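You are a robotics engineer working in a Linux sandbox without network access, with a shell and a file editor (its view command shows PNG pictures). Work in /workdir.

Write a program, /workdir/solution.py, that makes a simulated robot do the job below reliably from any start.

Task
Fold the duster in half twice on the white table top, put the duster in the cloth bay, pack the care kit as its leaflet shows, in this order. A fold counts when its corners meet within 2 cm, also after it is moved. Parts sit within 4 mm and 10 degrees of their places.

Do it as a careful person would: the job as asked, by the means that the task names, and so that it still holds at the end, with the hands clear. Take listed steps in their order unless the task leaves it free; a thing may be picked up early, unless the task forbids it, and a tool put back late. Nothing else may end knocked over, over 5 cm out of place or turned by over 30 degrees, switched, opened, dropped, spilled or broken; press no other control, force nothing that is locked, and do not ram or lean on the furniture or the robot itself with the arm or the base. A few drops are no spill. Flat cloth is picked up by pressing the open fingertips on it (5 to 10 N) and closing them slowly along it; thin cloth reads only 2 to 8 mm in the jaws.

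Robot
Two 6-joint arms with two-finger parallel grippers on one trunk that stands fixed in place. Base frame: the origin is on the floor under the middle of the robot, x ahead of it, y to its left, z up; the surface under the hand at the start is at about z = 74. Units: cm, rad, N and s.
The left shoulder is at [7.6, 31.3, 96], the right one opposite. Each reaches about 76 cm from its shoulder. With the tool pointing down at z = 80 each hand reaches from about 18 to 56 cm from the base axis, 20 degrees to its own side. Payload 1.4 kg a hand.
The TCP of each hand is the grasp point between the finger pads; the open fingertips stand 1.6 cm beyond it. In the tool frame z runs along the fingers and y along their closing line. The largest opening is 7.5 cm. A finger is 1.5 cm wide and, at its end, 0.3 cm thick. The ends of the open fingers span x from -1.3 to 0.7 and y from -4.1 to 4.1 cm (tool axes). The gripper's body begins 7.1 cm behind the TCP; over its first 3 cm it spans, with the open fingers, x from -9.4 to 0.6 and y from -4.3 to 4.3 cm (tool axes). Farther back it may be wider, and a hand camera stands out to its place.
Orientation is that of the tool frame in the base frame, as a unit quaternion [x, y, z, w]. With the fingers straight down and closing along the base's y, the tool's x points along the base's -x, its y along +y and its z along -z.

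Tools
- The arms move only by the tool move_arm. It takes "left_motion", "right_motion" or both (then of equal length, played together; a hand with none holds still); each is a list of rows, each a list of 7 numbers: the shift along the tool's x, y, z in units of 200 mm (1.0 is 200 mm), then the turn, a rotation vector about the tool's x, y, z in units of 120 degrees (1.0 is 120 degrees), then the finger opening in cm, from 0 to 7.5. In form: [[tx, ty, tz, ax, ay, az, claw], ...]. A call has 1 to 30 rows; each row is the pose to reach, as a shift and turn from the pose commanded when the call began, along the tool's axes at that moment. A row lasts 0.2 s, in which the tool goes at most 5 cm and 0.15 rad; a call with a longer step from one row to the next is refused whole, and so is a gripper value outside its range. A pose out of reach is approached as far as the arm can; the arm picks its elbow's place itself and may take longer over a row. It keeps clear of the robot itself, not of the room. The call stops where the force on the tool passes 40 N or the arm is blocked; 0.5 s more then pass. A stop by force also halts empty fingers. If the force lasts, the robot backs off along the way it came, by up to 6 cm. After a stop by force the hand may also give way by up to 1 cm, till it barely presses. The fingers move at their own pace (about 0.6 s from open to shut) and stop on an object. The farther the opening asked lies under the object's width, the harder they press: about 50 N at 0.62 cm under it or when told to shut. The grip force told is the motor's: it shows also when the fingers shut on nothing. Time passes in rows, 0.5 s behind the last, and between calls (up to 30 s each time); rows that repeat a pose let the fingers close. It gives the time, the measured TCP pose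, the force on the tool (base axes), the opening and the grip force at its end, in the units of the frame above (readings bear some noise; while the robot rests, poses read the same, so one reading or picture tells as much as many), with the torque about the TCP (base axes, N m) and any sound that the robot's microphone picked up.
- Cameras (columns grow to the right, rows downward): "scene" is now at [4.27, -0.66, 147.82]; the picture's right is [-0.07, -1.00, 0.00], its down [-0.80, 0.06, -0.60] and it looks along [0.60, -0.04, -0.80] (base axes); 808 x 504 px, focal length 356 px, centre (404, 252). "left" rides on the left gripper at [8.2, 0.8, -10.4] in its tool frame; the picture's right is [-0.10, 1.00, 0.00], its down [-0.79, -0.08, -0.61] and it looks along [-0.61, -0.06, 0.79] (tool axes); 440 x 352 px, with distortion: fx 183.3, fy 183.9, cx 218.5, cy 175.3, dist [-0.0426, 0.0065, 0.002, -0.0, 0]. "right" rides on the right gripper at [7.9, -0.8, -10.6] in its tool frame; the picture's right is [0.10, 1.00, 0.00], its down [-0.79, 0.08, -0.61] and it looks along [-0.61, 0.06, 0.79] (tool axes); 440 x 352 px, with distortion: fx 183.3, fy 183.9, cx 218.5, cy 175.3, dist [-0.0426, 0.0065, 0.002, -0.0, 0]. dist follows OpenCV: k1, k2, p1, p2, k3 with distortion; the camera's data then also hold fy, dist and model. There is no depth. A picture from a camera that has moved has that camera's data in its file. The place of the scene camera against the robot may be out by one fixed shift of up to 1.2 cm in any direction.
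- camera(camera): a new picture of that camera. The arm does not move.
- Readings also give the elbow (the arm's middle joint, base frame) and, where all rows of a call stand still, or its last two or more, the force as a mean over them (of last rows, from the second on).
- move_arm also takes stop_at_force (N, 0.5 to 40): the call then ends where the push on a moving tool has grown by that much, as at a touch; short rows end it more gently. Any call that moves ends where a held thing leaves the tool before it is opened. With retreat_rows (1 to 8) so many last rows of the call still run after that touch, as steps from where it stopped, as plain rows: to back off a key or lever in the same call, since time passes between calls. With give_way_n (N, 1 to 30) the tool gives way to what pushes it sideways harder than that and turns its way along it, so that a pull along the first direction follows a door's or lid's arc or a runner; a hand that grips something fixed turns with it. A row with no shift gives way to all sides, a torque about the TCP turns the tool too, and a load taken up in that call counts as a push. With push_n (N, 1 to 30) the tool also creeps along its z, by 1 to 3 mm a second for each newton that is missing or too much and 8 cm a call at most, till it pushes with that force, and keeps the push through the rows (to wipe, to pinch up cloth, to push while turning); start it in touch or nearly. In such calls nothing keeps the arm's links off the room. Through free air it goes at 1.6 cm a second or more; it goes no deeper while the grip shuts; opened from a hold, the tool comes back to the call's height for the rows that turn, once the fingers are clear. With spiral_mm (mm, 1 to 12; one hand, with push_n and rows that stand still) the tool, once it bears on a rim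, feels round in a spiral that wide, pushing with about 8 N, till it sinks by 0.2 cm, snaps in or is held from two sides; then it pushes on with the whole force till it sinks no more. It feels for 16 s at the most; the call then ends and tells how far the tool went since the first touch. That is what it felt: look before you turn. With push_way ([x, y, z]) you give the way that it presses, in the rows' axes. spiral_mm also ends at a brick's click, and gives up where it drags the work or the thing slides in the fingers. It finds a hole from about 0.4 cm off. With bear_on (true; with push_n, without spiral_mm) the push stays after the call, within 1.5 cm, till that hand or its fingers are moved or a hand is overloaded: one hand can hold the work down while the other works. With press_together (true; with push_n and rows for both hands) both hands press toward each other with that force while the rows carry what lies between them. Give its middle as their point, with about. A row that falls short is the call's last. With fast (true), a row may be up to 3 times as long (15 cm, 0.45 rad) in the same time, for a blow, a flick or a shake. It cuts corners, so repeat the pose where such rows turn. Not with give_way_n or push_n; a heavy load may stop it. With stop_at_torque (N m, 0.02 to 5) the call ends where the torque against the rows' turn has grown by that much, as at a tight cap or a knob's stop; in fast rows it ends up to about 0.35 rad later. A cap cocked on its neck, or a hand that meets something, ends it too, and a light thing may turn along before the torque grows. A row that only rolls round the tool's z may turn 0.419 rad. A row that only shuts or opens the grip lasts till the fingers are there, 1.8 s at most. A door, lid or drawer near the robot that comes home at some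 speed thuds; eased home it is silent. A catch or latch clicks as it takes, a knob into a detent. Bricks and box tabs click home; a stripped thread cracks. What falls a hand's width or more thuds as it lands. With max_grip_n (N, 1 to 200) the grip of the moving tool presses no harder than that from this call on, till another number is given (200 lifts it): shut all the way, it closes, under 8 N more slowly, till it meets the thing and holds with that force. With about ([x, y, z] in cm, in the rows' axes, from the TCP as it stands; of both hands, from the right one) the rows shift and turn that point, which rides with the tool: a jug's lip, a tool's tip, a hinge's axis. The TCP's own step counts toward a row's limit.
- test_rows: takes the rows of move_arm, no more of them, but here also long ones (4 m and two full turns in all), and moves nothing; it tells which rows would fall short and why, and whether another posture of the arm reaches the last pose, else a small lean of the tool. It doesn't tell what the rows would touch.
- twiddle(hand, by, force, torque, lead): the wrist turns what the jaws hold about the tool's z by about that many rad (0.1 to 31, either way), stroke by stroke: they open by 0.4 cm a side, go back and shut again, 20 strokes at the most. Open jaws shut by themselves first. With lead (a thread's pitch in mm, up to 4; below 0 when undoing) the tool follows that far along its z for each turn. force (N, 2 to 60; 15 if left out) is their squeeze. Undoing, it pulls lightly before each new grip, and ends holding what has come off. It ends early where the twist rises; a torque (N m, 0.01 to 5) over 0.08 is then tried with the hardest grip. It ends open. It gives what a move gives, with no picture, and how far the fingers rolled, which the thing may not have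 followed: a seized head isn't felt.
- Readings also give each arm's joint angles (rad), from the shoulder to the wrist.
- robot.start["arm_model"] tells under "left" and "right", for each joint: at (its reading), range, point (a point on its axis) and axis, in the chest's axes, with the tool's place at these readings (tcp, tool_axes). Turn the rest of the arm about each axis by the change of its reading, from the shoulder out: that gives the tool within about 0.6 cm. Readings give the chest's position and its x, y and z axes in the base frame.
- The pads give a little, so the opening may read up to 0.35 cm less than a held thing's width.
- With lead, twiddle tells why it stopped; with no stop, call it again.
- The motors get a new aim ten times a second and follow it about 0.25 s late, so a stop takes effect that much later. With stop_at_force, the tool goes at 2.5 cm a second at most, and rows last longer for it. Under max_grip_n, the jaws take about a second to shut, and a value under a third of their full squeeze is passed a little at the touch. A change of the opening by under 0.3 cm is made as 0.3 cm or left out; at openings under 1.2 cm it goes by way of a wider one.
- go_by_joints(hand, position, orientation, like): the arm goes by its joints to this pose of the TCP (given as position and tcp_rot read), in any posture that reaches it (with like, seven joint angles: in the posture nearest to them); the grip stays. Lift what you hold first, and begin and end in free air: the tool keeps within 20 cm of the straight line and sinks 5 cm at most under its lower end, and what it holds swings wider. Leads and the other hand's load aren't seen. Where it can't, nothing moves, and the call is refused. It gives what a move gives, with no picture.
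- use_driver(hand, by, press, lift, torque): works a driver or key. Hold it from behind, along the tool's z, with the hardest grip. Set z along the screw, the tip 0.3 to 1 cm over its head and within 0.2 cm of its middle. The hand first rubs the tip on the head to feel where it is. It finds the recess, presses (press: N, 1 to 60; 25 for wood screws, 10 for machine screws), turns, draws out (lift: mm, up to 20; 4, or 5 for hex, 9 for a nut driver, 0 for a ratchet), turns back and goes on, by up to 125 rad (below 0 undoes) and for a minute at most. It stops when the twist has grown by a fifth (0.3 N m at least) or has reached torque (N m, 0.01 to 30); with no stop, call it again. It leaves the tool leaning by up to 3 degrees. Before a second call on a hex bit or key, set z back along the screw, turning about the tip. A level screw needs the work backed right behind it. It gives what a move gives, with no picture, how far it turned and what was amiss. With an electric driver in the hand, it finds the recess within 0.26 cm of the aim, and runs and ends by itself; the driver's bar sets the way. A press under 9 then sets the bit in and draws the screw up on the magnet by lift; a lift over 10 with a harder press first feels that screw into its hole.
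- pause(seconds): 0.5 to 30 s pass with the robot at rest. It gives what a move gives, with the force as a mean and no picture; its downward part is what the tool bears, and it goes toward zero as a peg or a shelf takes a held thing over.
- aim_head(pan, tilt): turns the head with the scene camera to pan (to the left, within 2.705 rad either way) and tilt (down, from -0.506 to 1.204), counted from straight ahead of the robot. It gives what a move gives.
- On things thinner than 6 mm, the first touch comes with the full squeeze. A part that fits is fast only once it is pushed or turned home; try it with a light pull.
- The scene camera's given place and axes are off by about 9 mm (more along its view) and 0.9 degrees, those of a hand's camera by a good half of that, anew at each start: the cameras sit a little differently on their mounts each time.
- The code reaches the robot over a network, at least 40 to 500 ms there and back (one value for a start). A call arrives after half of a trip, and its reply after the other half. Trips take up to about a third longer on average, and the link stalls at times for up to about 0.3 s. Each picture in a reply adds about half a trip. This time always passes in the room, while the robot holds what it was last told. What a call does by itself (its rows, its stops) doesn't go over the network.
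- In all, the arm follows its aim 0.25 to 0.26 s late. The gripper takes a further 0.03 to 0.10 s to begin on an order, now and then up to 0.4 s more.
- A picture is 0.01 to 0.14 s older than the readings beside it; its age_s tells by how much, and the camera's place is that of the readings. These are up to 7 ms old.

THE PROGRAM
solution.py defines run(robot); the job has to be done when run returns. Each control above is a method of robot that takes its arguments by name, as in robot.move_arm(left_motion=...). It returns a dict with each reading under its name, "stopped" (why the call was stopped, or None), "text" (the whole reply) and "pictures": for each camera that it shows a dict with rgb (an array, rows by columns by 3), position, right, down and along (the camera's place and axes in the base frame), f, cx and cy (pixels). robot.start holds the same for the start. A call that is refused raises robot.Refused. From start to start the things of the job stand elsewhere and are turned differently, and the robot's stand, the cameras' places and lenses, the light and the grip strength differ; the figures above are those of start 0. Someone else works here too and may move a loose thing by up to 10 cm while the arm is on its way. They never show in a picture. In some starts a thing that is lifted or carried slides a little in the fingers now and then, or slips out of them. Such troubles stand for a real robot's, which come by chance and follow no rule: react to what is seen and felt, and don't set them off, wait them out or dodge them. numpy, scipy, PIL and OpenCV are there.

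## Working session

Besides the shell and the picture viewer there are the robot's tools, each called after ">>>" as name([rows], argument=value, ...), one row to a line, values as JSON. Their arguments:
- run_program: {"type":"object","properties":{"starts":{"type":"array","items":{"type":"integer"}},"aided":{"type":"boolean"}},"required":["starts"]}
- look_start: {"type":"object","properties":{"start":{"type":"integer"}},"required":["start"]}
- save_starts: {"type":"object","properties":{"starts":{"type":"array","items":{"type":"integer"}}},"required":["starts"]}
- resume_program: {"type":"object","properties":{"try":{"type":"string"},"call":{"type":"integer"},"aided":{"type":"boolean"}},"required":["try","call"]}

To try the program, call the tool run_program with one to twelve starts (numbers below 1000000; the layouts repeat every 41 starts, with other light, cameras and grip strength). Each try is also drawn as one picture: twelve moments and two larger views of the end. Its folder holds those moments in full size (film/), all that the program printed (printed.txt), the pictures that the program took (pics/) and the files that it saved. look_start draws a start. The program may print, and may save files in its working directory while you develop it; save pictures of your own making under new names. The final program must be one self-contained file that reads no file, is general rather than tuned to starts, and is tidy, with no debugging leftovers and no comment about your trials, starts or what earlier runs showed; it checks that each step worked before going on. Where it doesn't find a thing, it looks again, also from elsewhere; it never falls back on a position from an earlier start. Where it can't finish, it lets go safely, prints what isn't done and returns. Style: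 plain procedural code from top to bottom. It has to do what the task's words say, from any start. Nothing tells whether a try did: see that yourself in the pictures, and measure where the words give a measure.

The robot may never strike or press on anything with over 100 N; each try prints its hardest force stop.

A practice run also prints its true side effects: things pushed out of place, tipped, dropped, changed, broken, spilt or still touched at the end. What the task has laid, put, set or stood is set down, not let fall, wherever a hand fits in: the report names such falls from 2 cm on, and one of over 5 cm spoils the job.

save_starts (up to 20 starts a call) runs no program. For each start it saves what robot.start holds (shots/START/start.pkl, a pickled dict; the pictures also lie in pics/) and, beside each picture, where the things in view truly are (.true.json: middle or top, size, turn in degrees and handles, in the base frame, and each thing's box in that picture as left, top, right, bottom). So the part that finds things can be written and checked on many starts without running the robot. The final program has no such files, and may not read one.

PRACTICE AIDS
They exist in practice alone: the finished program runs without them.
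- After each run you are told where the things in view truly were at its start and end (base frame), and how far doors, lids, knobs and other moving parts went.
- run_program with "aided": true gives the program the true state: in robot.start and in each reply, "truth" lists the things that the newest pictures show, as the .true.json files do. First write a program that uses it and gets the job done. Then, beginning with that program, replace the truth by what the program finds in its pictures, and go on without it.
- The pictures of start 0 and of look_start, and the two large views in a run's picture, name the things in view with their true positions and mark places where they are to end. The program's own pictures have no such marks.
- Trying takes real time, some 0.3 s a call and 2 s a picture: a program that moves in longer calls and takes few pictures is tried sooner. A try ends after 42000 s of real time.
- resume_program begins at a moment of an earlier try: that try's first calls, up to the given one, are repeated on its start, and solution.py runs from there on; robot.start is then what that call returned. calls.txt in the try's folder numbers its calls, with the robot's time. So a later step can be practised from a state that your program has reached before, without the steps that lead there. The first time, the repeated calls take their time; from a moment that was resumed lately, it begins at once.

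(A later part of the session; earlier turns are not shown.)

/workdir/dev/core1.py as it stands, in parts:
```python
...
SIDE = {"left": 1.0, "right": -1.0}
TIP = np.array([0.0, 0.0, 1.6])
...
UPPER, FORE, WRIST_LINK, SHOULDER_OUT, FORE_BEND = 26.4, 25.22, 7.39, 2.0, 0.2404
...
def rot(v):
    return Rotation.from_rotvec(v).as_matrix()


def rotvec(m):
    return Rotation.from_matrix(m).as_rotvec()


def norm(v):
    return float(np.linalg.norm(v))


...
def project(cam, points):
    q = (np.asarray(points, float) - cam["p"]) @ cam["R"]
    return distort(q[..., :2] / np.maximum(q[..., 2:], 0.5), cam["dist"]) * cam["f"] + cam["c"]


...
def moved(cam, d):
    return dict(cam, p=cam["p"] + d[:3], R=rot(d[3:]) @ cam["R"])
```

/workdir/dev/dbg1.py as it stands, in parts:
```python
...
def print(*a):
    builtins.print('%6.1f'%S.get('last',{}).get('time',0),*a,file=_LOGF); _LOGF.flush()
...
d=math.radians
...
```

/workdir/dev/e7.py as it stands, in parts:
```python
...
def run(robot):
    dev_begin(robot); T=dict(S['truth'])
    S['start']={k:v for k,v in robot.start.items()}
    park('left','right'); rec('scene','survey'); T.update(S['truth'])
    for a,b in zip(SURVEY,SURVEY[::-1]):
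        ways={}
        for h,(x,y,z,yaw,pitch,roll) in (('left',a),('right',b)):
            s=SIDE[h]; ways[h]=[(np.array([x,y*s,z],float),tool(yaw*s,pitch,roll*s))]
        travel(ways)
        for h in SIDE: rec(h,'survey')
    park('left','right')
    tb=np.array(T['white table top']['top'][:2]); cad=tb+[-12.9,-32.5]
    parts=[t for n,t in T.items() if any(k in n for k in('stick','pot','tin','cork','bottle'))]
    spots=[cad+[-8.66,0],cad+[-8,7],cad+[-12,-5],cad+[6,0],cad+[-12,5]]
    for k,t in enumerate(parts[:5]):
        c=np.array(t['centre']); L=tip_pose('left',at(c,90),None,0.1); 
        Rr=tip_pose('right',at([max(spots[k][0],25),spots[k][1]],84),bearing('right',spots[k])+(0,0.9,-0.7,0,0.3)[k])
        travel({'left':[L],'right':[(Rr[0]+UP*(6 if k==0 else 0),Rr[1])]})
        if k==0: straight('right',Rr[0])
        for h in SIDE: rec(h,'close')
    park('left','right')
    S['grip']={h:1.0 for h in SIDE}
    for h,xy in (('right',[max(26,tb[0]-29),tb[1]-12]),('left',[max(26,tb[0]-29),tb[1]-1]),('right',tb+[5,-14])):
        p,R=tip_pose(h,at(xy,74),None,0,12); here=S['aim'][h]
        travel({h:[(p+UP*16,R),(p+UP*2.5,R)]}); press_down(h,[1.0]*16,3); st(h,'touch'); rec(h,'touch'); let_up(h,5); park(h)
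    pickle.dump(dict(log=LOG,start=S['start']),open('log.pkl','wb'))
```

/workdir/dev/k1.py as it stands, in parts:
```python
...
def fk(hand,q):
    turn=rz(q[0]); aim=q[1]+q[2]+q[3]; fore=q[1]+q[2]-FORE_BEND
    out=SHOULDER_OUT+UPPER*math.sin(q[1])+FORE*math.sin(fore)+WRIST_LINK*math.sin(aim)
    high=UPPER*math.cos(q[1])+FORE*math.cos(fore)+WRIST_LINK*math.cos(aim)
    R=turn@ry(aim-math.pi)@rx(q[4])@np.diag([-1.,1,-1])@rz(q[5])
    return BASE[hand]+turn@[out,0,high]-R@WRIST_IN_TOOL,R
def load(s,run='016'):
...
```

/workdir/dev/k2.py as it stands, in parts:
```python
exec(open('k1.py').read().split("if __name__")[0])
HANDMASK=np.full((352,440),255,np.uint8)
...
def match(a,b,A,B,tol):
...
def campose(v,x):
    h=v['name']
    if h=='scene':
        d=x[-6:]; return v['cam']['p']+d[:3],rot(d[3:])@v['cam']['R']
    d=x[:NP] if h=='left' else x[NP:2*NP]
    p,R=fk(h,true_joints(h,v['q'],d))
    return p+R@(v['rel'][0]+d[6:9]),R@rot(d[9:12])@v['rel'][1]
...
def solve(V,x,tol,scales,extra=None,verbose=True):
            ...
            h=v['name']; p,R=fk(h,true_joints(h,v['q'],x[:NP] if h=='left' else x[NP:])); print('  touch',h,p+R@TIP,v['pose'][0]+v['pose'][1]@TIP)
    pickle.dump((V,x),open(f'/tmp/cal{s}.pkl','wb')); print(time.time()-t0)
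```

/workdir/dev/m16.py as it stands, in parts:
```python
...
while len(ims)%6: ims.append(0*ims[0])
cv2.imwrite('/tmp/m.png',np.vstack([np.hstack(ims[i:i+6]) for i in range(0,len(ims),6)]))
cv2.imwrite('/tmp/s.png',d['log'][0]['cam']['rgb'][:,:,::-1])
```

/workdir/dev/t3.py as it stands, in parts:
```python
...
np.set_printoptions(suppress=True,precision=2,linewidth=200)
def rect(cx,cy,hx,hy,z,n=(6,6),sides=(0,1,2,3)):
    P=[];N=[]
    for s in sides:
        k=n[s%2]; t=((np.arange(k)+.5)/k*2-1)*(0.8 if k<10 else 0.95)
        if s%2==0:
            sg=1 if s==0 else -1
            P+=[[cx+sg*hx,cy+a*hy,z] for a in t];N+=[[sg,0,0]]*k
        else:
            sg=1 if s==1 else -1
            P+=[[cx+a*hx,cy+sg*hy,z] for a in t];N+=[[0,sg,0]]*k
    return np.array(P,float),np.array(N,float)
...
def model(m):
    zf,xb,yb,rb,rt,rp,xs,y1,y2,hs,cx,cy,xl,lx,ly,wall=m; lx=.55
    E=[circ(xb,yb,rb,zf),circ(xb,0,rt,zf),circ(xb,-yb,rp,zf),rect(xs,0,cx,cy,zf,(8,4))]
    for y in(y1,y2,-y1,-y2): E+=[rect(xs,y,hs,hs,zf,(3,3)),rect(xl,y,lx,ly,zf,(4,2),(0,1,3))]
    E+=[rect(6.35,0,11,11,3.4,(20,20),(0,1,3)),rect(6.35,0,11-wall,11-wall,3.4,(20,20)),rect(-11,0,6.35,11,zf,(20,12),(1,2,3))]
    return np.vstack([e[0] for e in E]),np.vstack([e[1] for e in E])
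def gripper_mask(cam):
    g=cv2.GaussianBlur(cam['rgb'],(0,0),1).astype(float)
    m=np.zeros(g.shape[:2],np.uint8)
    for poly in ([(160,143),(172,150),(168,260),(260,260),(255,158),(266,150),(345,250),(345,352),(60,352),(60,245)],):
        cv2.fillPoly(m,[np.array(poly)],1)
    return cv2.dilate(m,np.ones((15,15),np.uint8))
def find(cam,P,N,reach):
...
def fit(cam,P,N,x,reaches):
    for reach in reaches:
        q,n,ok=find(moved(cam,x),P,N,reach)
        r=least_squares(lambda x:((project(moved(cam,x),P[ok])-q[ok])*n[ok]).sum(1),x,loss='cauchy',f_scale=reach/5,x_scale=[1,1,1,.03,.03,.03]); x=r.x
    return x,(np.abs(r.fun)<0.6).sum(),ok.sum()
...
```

```bash
cd /workdir/dev; cat > k3.py <<'E'
exec(open('k2.py').read().split("if __name__")[0])
src=open('t3.py').read(); exec(src[src.index('def rect'):src.index("if __name__")])
M=np.array([2.97,-8.66,6.805,2.31,3.01,1.71,-14.885,5.445,9.137,1.015,1.42,2.97,-16.7,0.55,1.32,0.4])
for s in (3,7,12,18,20,22):
    V,x=pickle.load(open(f'/tmp/cal{s}.pkl','rb'))
    tb=V[0]['truth']['white table top']['top']; c=np.array([tb[0]-12.85,tb[1]-32.5,74])
    P,N=model(M);P=P+c; print(s,c)
    for i,v in enumerate(V):
        if v['name']!='right' or v['tag']=='touch': continue
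        p,R=campose(v,x); cam=dict(v['cam'],p=p,R=R); cam['sq']=np.sqrt(cam['rgb'].astype(np.float32)+4); cam['mask']=gripper_mask(cam)
        try: d,good,n=fit(cam,P,N,np.zeros(6),(7,4,2,1.5))
        except Exception: continue
        if good>90:
            v['truecam']=moved(cam,d)
            tip=v['pose'][0]+v['pose'][1]@TIP
            print('  ',i,v['tag'],'dp',d[:3],'dR',np.degrees(d[3:]),'at tip',d[:3]+np.cross(d[3:],tip-p),good,n)
    pickle.dump((V,x),open(f'/tmp/cal{s}.pkl','wb'))
E
python k3.py
```

```text
Traceback (most recent call last):
  File "/workdir/dev/k3.py", line 1, in <module>
    exec(open('k2.py').read().split("if __name__")[0])
    ~~~~^^^^^^^^^^^^^^^^^^^^^^^^^^^^^^^^^^^^^^^^^^^^^^
  File "<string>", line 1
    exec(open('k1.py').read().split("
                                    ^
SyntaxError: unterminated string literal (detected at line 1)
```

```bash
cd /workdir/dev; sed -i 's/split("if __name__")\[0\]/split("\\nif __"+"name__")[0]/' k2.py k3.py; head -1 k2.py k3.py; python k3.py
```

```text
==> k2.py <==
exec(open('k1.py').read().split("\nif __"+"name__")[0])

==> k3.py <==
exec(open('k2.py').read().split("\nif __"+"name__")[0])
3 [ 38.15 -44.5   74.  ]
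7 [ 33.15 -39.5   74.  ]
   10 survey dp [0.57 0.12 0.23] dR [ 0.28 -0.93  0.59] at tip [0.81 0.25 0.34] 249 268
12 [ 38.15 -49.5   74.  ]
   10 survey dp [-3.21 -0.74 -2.22] dR [-1.83 -3.76  1.26] at tip [-2.28 -1.   -1.65] 110 140
   16 survey dp [-0.44  0.35 -1.63] dR [-2.66 -1.49  0.09] at tip [-0.12 -0.2  -1.34] 98 131
18 [ 53.15 -34.5   74.  ]
   8 survey dp [-0.52  0.09 -0.39] dR [ 0.21 -1.09  0.57] at tip [-0.41  0.21 -0.2 ] 174 193
   10 survey dp [-0.75 -0.02 -0.17] dR [ 0.53 -1.16  1.03] at tip [-0.43  0.22 -0.05] 101 125
   12 survey dp [-0.12  0.33 -0.13] dR [ 0.27 -0.6   0.56] at tip [-0.05  0.49  0.01] 120 130
   14 survey dp [-0.21  0.18 -0.32] dR [ 0.26 -1.03  0.17] at tip [-0.03  0.26 -0.13] 174 214
   16 survey dp [-0.83 -0.27 -0.99] dR [ 0.68 -2.23  0.8 ] at tip [-0.33 -0.01 -0.69] 122 148
   18 close dp [-0.1   0.34 -0.17] dR [ 0.05 -0.67  0.4 ] at tip [ 0.04  0.41 -0.07] 174 199
   20 close dp [ 0.49  0.09 -0.15] dR [0.56 0.67 0.48] at tip [ 0.29  0.24 -0.12] 112 124
   22 close dp [-0.1   0.58 -0.19] dR [-0.19 -0.69  0.39] at tip [ 0.08  0.58 -0.1 ] 193 214
   26 close dp [-0.12  0.23 -0.19] dR [ 0.05 -0.7   0.18] at tip [ 0.02  0.26 -0.1 ] 203 222
20 [ 48.15 -29.5   74.  ]
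   8 survey dp [-0.69 -0.03 -0.37] dR [-0.31 -1.86  0.18] at tip [-0.39 -0.06 -0.13] 146 174
   10 survey dp [-0.67 -0.22 -0.27] dR [ 0.   -1.83  0.4 ] at tip [-0.23 -0.17 -0.03] 107 134
   14 survey dp [-0.41  0.15  0.1 ] dR [-0.48 -1.46 -0.15] at tip [-0.12  0.03  0.32] 142 177
   16 survey dp [-0.64  0.21 -0.36] dR [-0.61 -1.81 -0.17] at tip [-0.24  0.04 -0.08] 126 164
   18 close dp [-0.36 -0.05  0.01] dR [-0.46 -1.61 -0.09] at tip [ 0.   -0.17  0.24] 133 160
   20 close dp [-0.16 -0.21  0.2 ] dR [ 0.02 -1.16 -0.14] at tip [ 0.11 -0.22  0.25] 116 124
   22 close dp [-0.15  0.04 -0.04] dR [-0.33 -1.12  0.05] at tip [ 0.1  -0.03  0.12] 143 167
   26 close dp [-0.21 -0.07  0.01] dR [-0.41 -1.25 -0.2 ] at tip [ 0.08 -0.19  0.13] 134 155
22 [ 43.15 -39.5   74.  ]
   8 survey dp [-0.82 -0.08 -0.48] dR [-0.34 -1.49 -0.54] at tip [-0.51 -0.22 -0.3 ] 140 159
   10 survey dp [-0.76 -0.44 -0.13] dR [ 0.19 -1.44 -0.37] at tip [-0.48 -0.44  0.02] 157 202
   14 survey dp [-0.61 -0.41 -0.12] dR [ 0.33 -0.85 -0.8 ] at tip [-0.43 -0.48  0.03] 157 168
   16 survey dp [-0.82 -0.41 -0.36] dR [ 0.19 -1.25 -0.38] at tip [-0.57 -0.41 -0.21] 191 225
   18 close dp [-0.51 -0.33 -0.16] dR [-0.08 -0.83 -0.82] at tip [-0.37 -0.46 -0.05] 212 231
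   20 close dp [-0.77 -0.34 -0.12] dR [ 0.05 -1.22 -0.91] at tip [-0.42 -0.41 -0.01] 151 166
   22 close dp [-0.57 -0.23 -0.23] dR [-0.29 -0.83 -0.48] at tip [-0.46 -0.31 -0.15] 150 162
   26 close dp [-0.57 -0.27 -0.2 ] dR [-0.06 -0.9  -0.86] at tip [-0.37 -0.4  -0.09] 197 214
```

```bash
cd /workdir/dev; cat > k4.py <<'E'
exec(open('k2.py').read().split("\nif __"+"name__")[0])
src=open('t3.py').read(); exec(src[src.index('def rect'):src.index("if __name__")])
M=np.array([2.97,-8.66,6.805,2.31,3.01,1.71,-14.885,5.445,9.137,1.015,1.42,2.97,-16.7,0.55,1.32,0.4])
rows=[]
for s in (3,7,12):
    V,x=pickle.load(open(f'/tmp/cal{s}.pkl','rb'))
    tb=V[0]['truth']['white table top']['top']; c=np.array([tb[0]-12.85,tb[1]-32.5,74])
    P,N=model(M);P=P+c; ims=[]
    for i in (14,18,26):
        v=V[i]; p,R=campose(v,x); cam=dict(v['cam'],p=p,R=R)
        im=cv2.resize(cam['rgb'],None,fx=1.4,fy=1.4)[:,:,::-1].copy()
        for u in project(cam,P): cv2.circle(im,tuple(int(round(a)) for a in (u+.5)*1.4-.5),1,(0,255,255),-1)
        ims.append(im[::-1,::-1])
    rows.append(np.hstack(ims))
cv2.imwrite('/tmp/m.png',np.vstack(rows))
E
python k4.py
```

```text
(no output)
```

View /tmp/m.png

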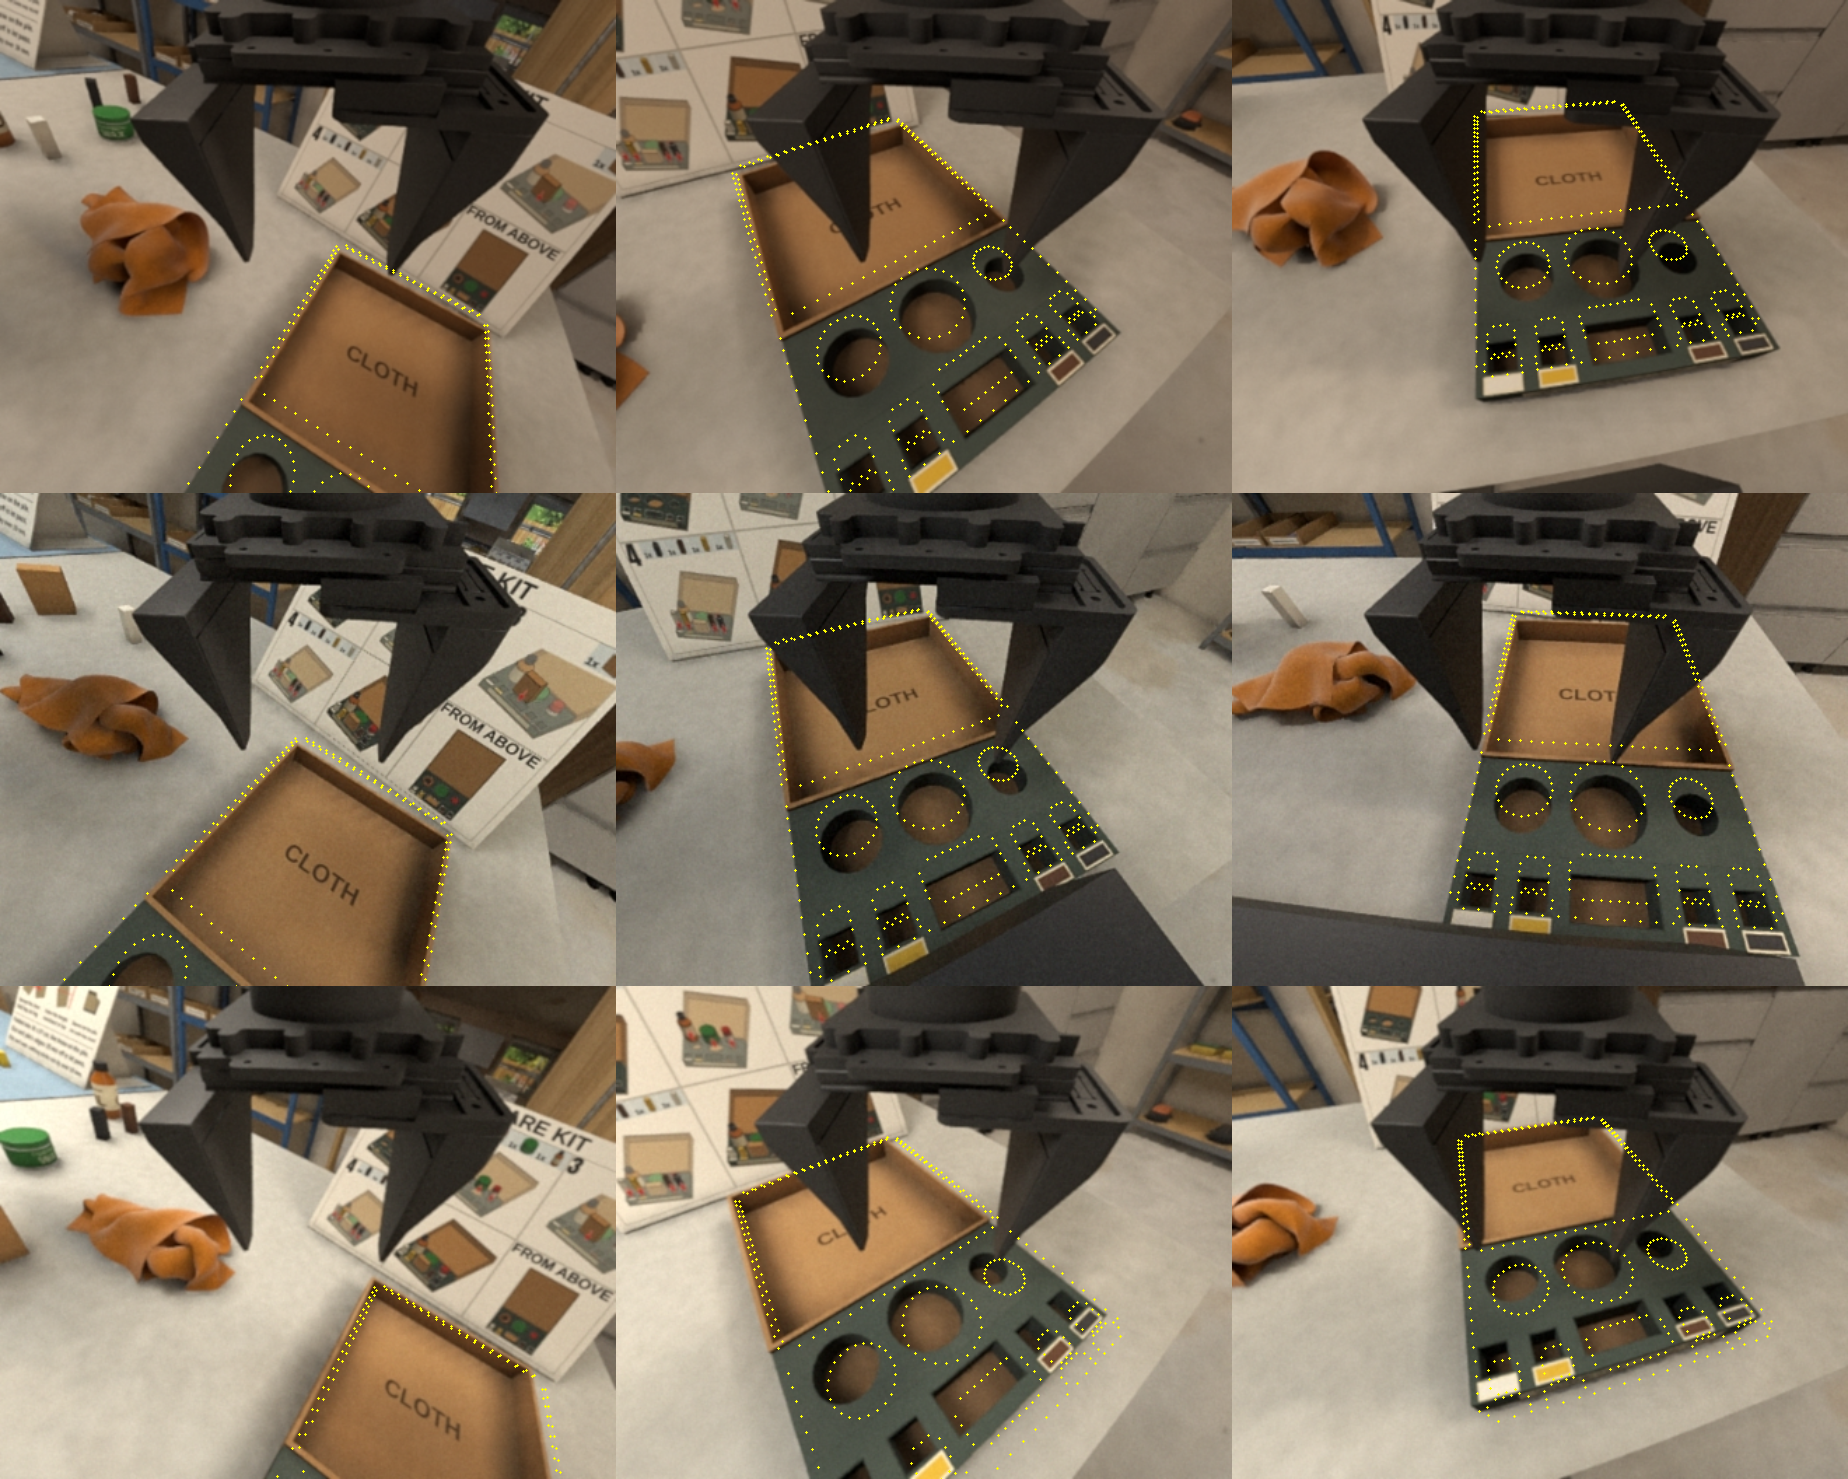

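```bash
cd /workdir/dev; cat > k5.py <<'E'
exec(open('k2.py').read().split("\nif __"+"name__")[0])
src=open('t3.py').read(); exec(src[src.index('def rect'):src.index("if __name__")])
M=np.array([2.97,-8.66,6.805,2.31,3.01,1.71,-14.885,5.445,9.137,1.015,1.42,2.97,-16.7,0.55,1.32,0.4])
for s in (3,7,12,18,20,22):
    V,x=pickle.load(open(f'/tmp/cal{s}.pkl','rb'))
    tb=V[0]['truth']['white table top']['top']; c=np.array([tb[0]-12.85,tb[1]-32.5,74])
    P0,N=model(M);P=P0+c; print(s,c); prev=np.zeros(6); rng=np.random.default_rng(0)
    for i in [18,26,22,20,16,14,12,10,8]:
        v=V[i]; v.pop('truecam',None)
        p,R=campose(v,x); cam=dict(v['cam'],p=p,R=R); cam['sq']=np.sqrt(cam['rgb'].astype(np.float32)+4); cam['mask']=gripper_mask(cam)
        best=None
        for k in range(40):
            x0=prev+(k>0)*np.r_[rng.normal(0,.5,3),rng.normal(0,.015,3)]*(1+(k>8))
            try: d,good,n=fit(cam,P,N,x0,(10,7,4,2,1.5))
            except Exception: continue
            if best is None or good>best[1]: best=(d,good,n)
            if good>.85*n and n>100: break
        if best and best[1]>70 and best[1]>.75*best[2]:
            d=best[0]; prev=d
            v['truecam']=t=moved(cam,d); q,n,ok=find(t,P,N,1.5); v['edges']=(P0[ok],q[ok],n[ok]); v['c']=c
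            print('  ',i,v['tag'],'dp',d[:3],'dR',np.degrees(d[3:]),best[1:])
    # matches for all views
    W=[v for v in V if v['tag']!='touch']
    x2,_=solve(W,x,0.03,(2,1)); 
    Pp=[campose(v,x2) for v in W]; I=[];J=[];RA=[];RB=[]
    for i in range(len(W)):
        for j in range(i):
            a,b=match(W[i]['ft'],W[j]['ft'],Pp[i],Pp[j],0.02)
            if len(a)>=4: I+=[i]*len(a);J+=[j]*len(a);RA.append(W[i]['ft'][0][a]);RB.append(W[j]['ft'][0][b])
    pickle.dump((V,x2,(np.array(I),np.array(J),np.vstack(RA),np.vstack(RB))),open(f'/tmp/calb{s}.pkl','wb'))
E
time python k5.py
```

```text
3 [ 38.15 -44.5   74.  ]
   18 close dp [ 0.94  0.04 -0.21] dR [-0.24 -0.97  0.83] (np.int64(188), np.int64(200))
   26 close dp [ 0.65  0.03 -0.38] dR [-0.22 -1.8   1.1 ] (np.int64(108), np.int64(122))
   22 close dp [ 1.11  0.2  -0.25] dR [-0.49 -0.79  1.12] (np.int64(137), np.int64(145))
   20 close dp [ 0.88  0.02 -0.29] dR [-0.03 -1.31  0.9 ] (np.int64(179), np.int64(188))
   16 survey dp [ 0.64  0.04 -0.33] dR [-0.3  -1.39  1.1 ] (np.int64(149), np.int64(198))
   14 survey dp [ 1.14  0.07 -0.08] dR [ 0.02 -1.03  0.99] (np.int64(72), np.int64(76))
   12 survey dp [-116.17  -82.78  -24.3 ] dR [ 21.26 -45.9   49.96] (np.int64(284), np.int64(285))
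   10 survey dp [-86.57 -17.86 -28.99] dR [  8.81 -55.07  22.65] (np.int64(109), np.int64(119))
   8 survey dp [235.83 619.48 -23.71] dR [-46.19 -48.82 -78.19] (np.int64(318), np.int64(318))
n 4709 in1 3464 med 0.4228486102594565 cross 1247 scene 614
7 [ 33.15 -39.5   74.  ]
   18 close dp [ 1.04  0.03 -0.09] dR [-0.11 -0.87  0.37] (np.int64(176), np.int64(186))
   26 close dp [ 0.92 -0.   -0.17] dR [-0.01 -1.21  0.32] (np.int64(185), np.int64(207))
   22 close dp [ 1.08  0.19 -0.03] dR [-0.29 -0.69  0.63] (np.int64(152), np.int64(157))
   20 close dp [ 1.01 -0.02 -0.11] dR [ 0.11 -1.22  0.29] (np.int64(159), np.int64(173))
   16 survey dp [ 0.58  0.13 -0.06] dR [-0.14 -1.19  0.68] (np.int64(185), np.int64(212))
   14 survey dp [0.82 0.06 0.13] dR [ 0.13 -0.89  0.43] (np.int64(96), np.int64(99))
   12 survey dp [-289.94   11.23  230.7 ] dR [ -1.12 -15.42  -0.35] (np.int64(187), np.int64(247))
   10 survey dp [-2492.79 -1045.22   -43.67] dR [-69.18 -66.89  55.54] (np.int64(360), np.int64(360))
   8 survey dp [-6146.86 23130.04  -537.82] dR [-93.66   8.34 -17.77] (np.int64(360), np.int64(360))
n 5450 in1 3618 med 0.4848591888512197 cross 1345 scene 689
12 [ 38.15 -49.5   74.  ]
   18 close dp [-1.65 -0.47 -0.17] dR [-0.11 -1.1  -0.69] (np.int64(153), np.int64(177))
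   26 close dp [-1.76 -0.28 -0.29] dR [-0.39 -1.55 -0.48] (np.int64(115), np.int64(137))
   22 close dp [-1.87 -0.18 -0.2 ] dR [-0.6  -1.63 -0.18] (np.int64(123), np.int64(130))
   20 close dp [-1.74 -0.47 -0.08] dR [-0.24 -1.18 -0.75] (np.int64(162), np.int64(168))
   16 survey dp [-1.89 -0.49 -0.28] dR [-0.24 -1.71 -0.25] (np.int64(159), np.int64(189))
   14 survey dp [-124.01   19.31  -26.5 ] dR [ -0.63 -46.52  -1.86] (np.int64(334), np.int64(334))
   12 survey dp [-215.94    7.65  -26.06] dR [  0.47 -44.03  10.27] (np.int64(331), np.int64(331))
   10 survey dp [-3783.97 -3211.31   367.56] dR [-85.39 -39.35  86.68] (np.int64(345), np.int64(345))
n 4626 in1 3438 med 0.39522702281475564 cross 1127 scene 617
18 [ 53.15 -34.5   74.  ]
   18 close dp [-0.11  0.34 -0.17] dR [ 0.05 -0.7   0.38] (np.int64(177), np.int64(201))
   26 close dp [-0.11  0.23 -0.19] dR [ 0.04 -0.7   0.2 ] (np.int64(197), np.int64(217))
   22 close dp [-0.1   0.58 -0.2 ] dR [-0.19 -0.69  0.4 ] (np.int64(180), np.int64(208))
   20 close dp [ 0.01  0.26 -0.15] dR [ 0.11 -0.62  0.17] (np.int64(136), np.int64(145))
   16 survey dp [-0.74 -0.11 -0.89] dR [ 0.43 -2.01  0.75] (np.int64(125), np.int64(152))
   14 survey dp [-0.18  0.16 -0.31] dR [ 0.29 -0.95  0.2 ] (np.int64(179), np.int64(210))
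   12 survey dp [-0.12  0.32 -0.13] dR [ 0.28 -0.61  0.56] (np.int64(118), np.int64(126))
   10 survey dp [-0.9  -0.08 -0.39] dR [ 0.44 -1.5   1.22] (np.int64(105), np.int64(124))
   8 survey dp [-0.56  0.05 -0.39] dR [ 0.25 -1.14  0.61] (np.int64(165), np.int64(194))
n 4593 in1 2852 med 0.6095821370914296 cross 944 scene 398
20 [ 48.15 -29.5   74.  ]
   18 close dp [-0.41 -0.05  0.02] dR [-0.42 -1.63 -0.29] (np.int64(131), np.int64(153))
   26 close dp [-0.18 -0.05  0.03] dR [-0.45 -1.17 -0.22] (np.int64(147), np.int64(163))
   22 close dp [-0.17  0.02 -0.04] dR [-0.3  -1.13  0.05] (np.int64(145), np.int64(166))
   20 close dp [-0.38 -0.21  0.2 ] dR [-0.   -1.74 -0.17] (np.int64(114), np.int64(118))
   16 survey dp [-0.68  0.11 -0.44] dR [-0.41 -1.89 -0.18] (np.int64(135), np.int64(165))
   14 survey dp [-0.25 -0.09 -0.01] dR [ 0.03 -1.28 -0.1 ] (np.int64(135), np.int64(155))
   12 survey dp [-453.82 -202.7   -28.3 ] dR [  3.5  -37.63  13.  ] (np.int64(286), np.int64(286))
   10 survey dp [ 4696.76 -2023.2     32.27] dR [ 39.67 -25.24 143.02] (np.int64(298), np.int64(298))
n 6391 in1 4655 med 0.41158939572102404 cross 1813 scene 738
22 [ 43.15 -39.5   74.  ]
   18 close dp [-0.51 -0.33 -0.16] dR [-0.09 -0.83 -0.82] (np.int64(216), np.int64(235))
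   26 close dp [-0.59 -0.26 -0.21] dR [-0.07 -0.93 -0.86] (np.int64(188), np.int64(205))
   22 close dp [-0.57 -0.24 -0.23] dR [-0.26 -0.83 -0.47] (np.int64(150), np.int64(160))
   20 close dp [-0.77 -0.32 -0.12] dR [ 0.   -1.21 -0.92] (np.int64(150), np.int64(161))
   16 survey dp [-0.82 -0.36 -0.37] dR [ 0.1  -1.25 -0.35] (np.int64(192), np.int64(224))
   14 survey dp [-0.59 -0.39 -0.12] dR [ 0.27 -0.81 -0.8 ] (np.int64(164), np.int64(176))
   10 survey dp [-0.73 -0.46 -0.04] dR [ 0.31 -1.38 -0.43] (np.int64(164), np.int64(193))
   8 survey dp [-0.83 -0.1  -0.47] dR [-0.31 -1.49 -0.55] (np.int64(140), np.int64(158))
n 4545 in1 2852 med 0.5906556992791456 cross 1095 scene 521
real	0m28.049s
user	0m37.812s
sys	0m0.248s
```

```bash
cd /workdir/dev; cat > k6.py <<'E'
exec(open('k2.py').read().split("\nif __"+"name__")[0])
out={}
for s in (3,7,12,18,20,22):
    V,x,(I,J,RA,RB)=pickle.load(open(f'/tmp/calb{s}.pkl','rb'))
    V=[v for v in V if v['tag']!='touch']
    P0=[campose(v,x) for v in V]
    for v,(p,R) in zip(V,P0):
        if 'truecam' in v and norm(v['truecam']['p']-p)>3: v.pop('truecam'); v.pop('edges')
    # rigid pre-alignment
    v=V[18]; Rg=v['truecam']['R']@P0[18][1].T; tg=v['truecam']['p']-Rg@P0[18][0]
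    p0=np.array([Rg@a[0]+tg for a in P0]); R0=np.array([Rg@a[1] for a in P0]); n=len(V)
    def poses(d):
        d=d.reshape(n,6); return p0+d[:,:3],Rotation.from_rotvec(d[:,3:]).as_matrix()@R0
    def epi(p,R):
        a=np.einsum('nij,nj->ni',R[I],RA);b=np.einsum('nij,nj->ni',R[J],RB);t=p[J]-p[I]
        na,nb=np.cross(t,a),np.cross(t,b)
        return (na*b).sum(1)/np.sqrt((na**2).sum(1)+(nb**2).sum(1))*183
    def allres(d):
        p,R=poses(d); e=[epi(p,R)]
        for i,v in enumerate(V):
            if 'edges' in v:
                P,q,nn=v['edges']; e.append(((project(dict(v['cam'],p=p[i],R=R[i]),P+v['c'])-q)*nn).sum(1))
        return np.concatenate(e)
    d=np.zeros(n*6); pri=np.tile([.7]*3+[.02]*3,n)
    for sc in (2,1,.6,.6,.6,.6,.6,.6):
        e=allres(d); Jm=np.stack([(allres(d+np.eye(n*6)[k]*1e-5)-e)/1e-5 for k in range(n*6)],1)
        for it in range(6):
            dd=np.zeros(n*6) if it==0 else dd
            w=1/(1+((e+Jm@dd)/sc)**2)/0.5**2
            H=Jm.T@(Jm*w[:,None]); dd=-np.linalg.solve(H+np.diag(pri**-2),Jm.T@(w*e)+d/pri**2)
        d=d+dd
    e=allres(d); print(s,'med epi',np.median(abs(e[:len(I)])),'edges',np.median(abs(e[len(I):])))
    C=np.linalg.inv(H+np.diag(pri**-2)); sd=np.sqrt(np.diag(C)).reshape(n,6); print(np.median(sd[:,:3],0),np.degrees(np.median(sd[:,3:],0)))
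    p,R=poses(d)
    out[s]=dict(V=[{k:v[k] for k in v if k in('name','q','rel','tag','pose','qr')}|{'cam':{k:v['cam'][k] for k in('p','R')}} for v in V],p=p,R=R,H=H,C=C)
pickle.dump(out,open('/tmp/true.pkl','wb'))
E
time python k6.py
```

```text
3 med epi 0.21898225095531146 edges 0.16493720673885726
[0.07 0.13 0.09] [0.08 0.07 0.07]
7 med epi 0.3059401139350183 edges 0.13791972000469516
[0.05 0.11 0.07] [0.07 0.06 0.06]
12 med epi 0.23174443012097865 edges 0.1731398953337677
[0.06 0.14 0.09] [0.08 0.07 0.07]
18 med epi 0.3824884210542217 edges 0.16077078835653585
[0.05 0.1  0.05] [0.07 0.05 0.06]
20 med epi 0.25807314517258373 edges 0.2073501295539273
[0.05 0.11 0.06] [0.08 0.06 0.06]
22 med epi 0.33870211741791567 edges 0.16856704586185056
[0.05 0.11 0.06] [0.07 0.05 0.06]
real	0m8.542s
user	0m14.890s
sys	0m0.136s
```

```bash
cd /workdir/dev; cat > k7.py <<'E'
exec(open('k1.py').read().split("\nif __"+"name__")[0])
D=pickle.load(open('/tmp/true.pkl','rb'))
def torques(q):
    aim=q[1]+q[2]+q[3]
    de=math.sin(q[1]); dw=math.sin(q[1]+q[2]-FORE_BEND); dh=math.sin(aim)
    return de,dw,dh
def basis(q,dq):
    de,dw,dh=torques(q); B=np.zeros((6,14))
    B[1,0]=de;B[1,1]=dw;B[1,2]=dh; B[2,3]=dw;B[2,4]=dh;B[3,5]=dh
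    B[4,6]=math.sin(q[4]); 
    for k in range(6): B[k,7+k]=np.tanh(dq[k]/0.03)
    B[5,13]=q[5]
    return B
data=[]
for s,d in D.items():
    for h in SIDE:
        idx=[i for i,v in enumerate(d['V']) if v['name']==h]; prev=None; rows=[]
        for k,i in enumerate(idx):
            v=d['V'][i]; dq=np.zeros(6) if prev is None or k==8 else v['q']-prev; prev=v['q']
            rows.append((v['q'],v['rel'],d['p'][i],d['R'][i],basis(v['q'],dq)))
        data.append((s,h,rows))
def res1(h,rows,x,c):
    out=[]
    for q,rel,pt,Rt,B in rows:
        p,R=fk(h,q+x[:6]+B@c); cp=p+R@(rel[0]+x[6:9]); cR=R@rot(x[9:12])@rel[1]
        out.append(np.r_[(cp-pt)/0.12,np.degrees(rotvec(cR@Rt.T))/0.12])
    return np.array(out)
PRI=np.r_[[0.03]*6,[0.5]*3,[0.01]*3]
for name,mask in (('none',[]),('sag',range(7)),('sag+play',range(14))):
    mask=list(mask); X=np.zeros((len(data),12)); c=np.zeros(14)
    def full(z):
        c=np.zeros(14); c[mask]=z[:len(mask)]; X=z[len(mask):].reshape(-1,12)
        return np.concatenate([np.r_[res1(h,rows,x,c).ravel(),x/PRI] for (s,h,rows),x in zip(data,X)]+[z[:len(mask)]/0.1])
    sp=np.zeros((len(data)*90+len(mask),len(mask)+12*len(data))); sp[:,:len(mask)]=1
    for k in range(len(data)): sp[k*90:k*90+90,len(mask)+12*k:len(mask)+12*k+12]=1
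    z=np.zeros(sp.shape[1])
    from scipy.optimize._numdiff import approx_derivative
    for it in range(4):
        e=full(z); Jm=approx_derivative(full,z,sparsity=sp,method='2-point').toarray(); z=z-np.linalg.lstsq(Jm,e,rcond=None)[0]
    c[mask]=z[:len(mask)]; X=z[len(mask):].reshape(-1,12)
    E=np.vstack([res1(h,rows,x,c) for (s,h,rows),x in zip(data,X)])*0.12
    print(name,'rms',E.std(0),'c',np.degrees(c),'sd',np.degrees(np.sqrt(np.diag(np.linalg.inv(Jm.T@Jm))[:len(mask)])))
    for (s,h,rows),x in zip(data,X): print('  ',s,h[0],np.degrees(x[:6]),x[6:9],np.degrees(x[9:]),(res1(h,rows,x,c)*.12).std(0))
E
time python k7.py
```

```text
none rms [0.2  0.26 0.16 0.34 0.2  0.17] c [0. 0. 0. 0. 0. 0. 0. 0. 0. 0. 0. 0. 0. 0.] sd []
   3 l [-0.78 -0.98  1.45 -3.4   2.57  0.1 ] [ 1.02  0.39 -0.87] [ 0.09 -0.33 -0.08] [0.17 0.36 0.24 0.22 0.25 0.2 ]
   3 r [-0.21  1.3  -1.45  1.75 -0.42  4.54] [0.23 0.67 0.53] [ 0.2  -0.28  0.31] [0.17 0.22 0.1  0.35 0.18 0.17]
   7 l [-0.33 -0.13  1.14 -1.4   1.51 -0.6 ] [-0.24 -0.14 -0.03] [ 0.17 -0.26 -0.03] [0.1  0.18 0.11 0.28 0.27 0.14]
   7 r [-0.18  1.68 -1.27  1.88 -0.34  0.83] [0.57 0.3  0.07] [ 0.02  0.14 -0.  ] [0.14 0.3  0.15 0.32 0.1  0.16]
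   12 l [ 0.35 -0.1   0.94 -1.39 -0.98 -0.76] [ 1.05 -0.13 -1.33] [ 0.46 -0.11 -0.03] [0.2  0.14 0.14 0.37 0.2  0.15]
   12 r [-1.19 -1.81  2.38 -3.84  2.29  0.38] [ 0.95  0.24 -0.61] [-0.04 -0.38 -0.04] [0.26 0.56 0.33 0.43 0.27 0.19]
   18 l [ 0.61 -0.42  0.76 -1.31 -1.57 -1.68] [ 0.04  0.47 -0.18] [-0.02 -0.55 -0.32] [0.13 0.16 0.13 0.22 0.14 0.18]
   18 r [ 0.17 -0.02  0.26 -0.29 -0.34 -2.67] [0.48 0.25 0.05] [-0.39 -0.   -0.38] [0.11 0.08 0.04 0.21 0.15 0.17]
   20 l [-0.05 -0.26  1.2  -1.44  0.26 -2.  ] [ 0.58  0.05 -0.69] [ 0.72 -0.13 -0.23] [0.07 0.17 0.12 0.43 0.17 0.16]
   20 r [-0.25 -0.85  0.84 -0.65  0.58 -1.57] [ 0.66 -0.09 -0.47] [ 0.19 -0.25 -0.16] [0.09 0.09 0.09 0.36 0.18 0.21]
   22 l [-0.66  0.04  0.63  0.1   2.68  0.56] [ 0.14 -0.39  0.28] [ 0.57 -0.01  0.17] [0.11 0.23 0.11 0.42 0.16 0.15]
   22 r [-0.24 -0.76  1.17 -1.69 -0.19  1.87] [ 0.15  0.19 -0.08] [ 0.07 -0.1   0.15] [0.1  0.22 0.09 0.37 0.1  0.18]
sag rms [0.2  0.26 0.15 0.33 0.18 0.17] c [ 0.27 -0.68 -0.56  0.85  0.57  0.23 -0.72  0.    0.    0.    0.    0.    0.    0.  ] sd [0.03 0.37 0.15 0.37 0.24 0.16 0.08]
   3 l [-0.79 -0.37  0.31 -3.17  2.56  0.1 ] [ 1.03  0.39 -0.73] [ 0.08 -0.32 -0.08] [0.18 0.36 0.23 0.23 0.18 0.21]
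   3 r [-0.24  1.87 -2.4   1.87 -0.43  4.52] [0.22 0.69 0.61] [ 0.19 -0.26  0.3 ] [0.16 0.23 0.11 0.32 0.21 0.16]
   7 l [-0.32  0.46  0.02 -1.15  1.51 -0.6 ] [-0.24 -0.15  0.11] [ 0.17 -0.23 -0.03] [0.1  0.18 0.12 0.27 0.25 0.15]
   7 r [-0.2   2.28 -2.2   1.97 -0.35  0.82] [0.56 0.31 0.14] [ 0.01  0.15 -0.01] [0.1  0.3  0.16 0.29 0.14 0.14]
   12 l [ 0.35  0.48 -0.16 -1.18 -0.99 -0.76] [ 1.04 -0.13 -1.19] [ 0.44 -0.1  -0.03] [0.19 0.14 0.13 0.35 0.21 0.15]
   12 r [-1.23 -1.26  1.42 -3.69  2.29  0.36] [ 0.94  0.26 -0.52] [-0.06 -0.37 -0.05] [0.26 0.56 0.31 0.41 0.29 0.19]
   18 l [ 0.62  0.11 -0.33 -1.06 -1.59 -1.67] [ 0.02  0.47 -0.03] [-0.04 -0.54 -0.32] [0.13 0.16 0.11 0.21 0.12 0.18]
   18 r [ 0.15  0.5  -0.8  -0.05 -0.33 -2.68] [0.46 0.26 0.19] [-0.37  0.02 -0.38] [0.1  0.09 0.04 0.2  0.08 0.17]
   20 l [-0.04  0.33  0.06 -1.19  0.24 -2.  ] [ 0.58  0.04 -0.55] [ 0.7  -0.13 -0.23] [0.07 0.17 0.12 0.42 0.15 0.18]
   20 r [-0.27 -0.32 -0.15 -0.47  0.59 -1.58] [ 0.64 -0.08 -0.36] [ 0.2  -0.24 -0.16] [0.07 0.09 0.1  0.34 0.15 0.2 ]
   22 l [-0.65  0.59 -0.46  0.34  2.67  0.56] [ 0.13 -0.39  0.43] [0.56 0.02 0.18] [0.11 0.23 0.12 0.4  0.15 0.15]
   22 r [-0.27 -0.22  0.21 -1.53 -0.19  1.85] [0.14 0.2  0.01] [ 0.07 -0.09  0.15] [0.09 0.22 0.08 0.34 0.09 0.17]
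sag+play rms [0.2  0.26 0.15 0.32 0.19 0.14] c [ 0.27 -0.84 -0.53  0.77  0.59  0.23 -1.05 -0.1  -0.02 -0.02  0.02  0.09 -0.07  0.02] sd [0.04 0.38 0.16 0.38 0.24 0.16 0.1  0.01 0.02 0.02 0.01 0.02 0.02 0.04]
   3 l [-0.81 -0.22  0.44 -3.17  2.59  0.09] [ 1.    0.39 -0.74] [ 0.09 -0.37 -0.08] [0.18 0.36 0.23 0.23 0.18 0.17]
   3 r [-0.25  2.01 -2.29  1.82 -0.39  4.52] [0.21 0.68 0.6 ] [ 0.22 -0.24  0.3 ] [0.16 0.22 0.11 0.3  0.2  0.15]
   7 l [-0.38  0.61  0.14 -1.14  1.55 -0.62] [-0.27 -0.14  0.1 ] [ 0.18 -0.29 -0.03] [0.1  0.18 0.12 0.28 0.27 0.15]
   7 r [-0.22  2.41 -2.1   1.92 -0.31  0.8 ] [0.55 0.31 0.13] [ 0.04  0.18 -0.01] [0.1  0.3  0.15 0.27 0.14 0.07]
   12 l [ 0.32  0.63 -0.03 -1.19 -0.96 -0.75] [ 1.02 -0.14 -1.21] [ 0.46 -0.15 -0.03] [0.18 0.14 0.13 0.36 0.2  0.17]
   12 r [-1.24 -1.11  1.53 -3.75  2.32  0.36] [ 0.93  0.25 -0.54] [-0.04 -0.35 -0.05] [0.26 0.56 0.3  0.39 0.29 0.11]
   18 l [ 0.59  0.26 -0.22 -1.05 -1.55 -1.68] [ 0.    0.48 -0.04] [-0.02 -0.6  -0.32] [0.13 0.16 0.11 0.21 0.13 0.16]
   18 r [ 0.16  0.61 -0.66 -0.1  -0.29 -2.68] [0.44 0.25 0.18] [-0.35  0.04 -0.38] [0.1  0.08 0.04 0.18 0.08 0.11]
   20 l [-0.08  0.48  0.17 -1.19  0.28 -2.01] [ 0.56  0.05 -0.55] [ 0.72 -0.19 -0.23] [0.08 0.17 0.12 0.43 0.16 0.15]
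   20 r [-0.27 -0.2  -0.03 -0.51  0.64 -1.59] [ 0.62 -0.09 -0.37] [ 0.23 -0.22 -0.16] [0.07 0.08 0.1  0.33 0.15 0.16]
   22 l [-0.67  0.76 -0.33  0.31  2.7   0.55] [ 0.11 -0.39  0.41] [ 0.57 -0.04  0.17] [0.1  0.21 0.12 0.4  0.14 0.12]
   22 r [-0.27 -0.09  0.33 -1.58 -0.15  1.84] [0.12 0.2  0.  ] [ 0.1  -0.07  0.15] [0.09 0.22 0.08 0.32 0.08 0.1 ]
real	0m2.726s
user	0m4.095s
sys	0m0.040s
```

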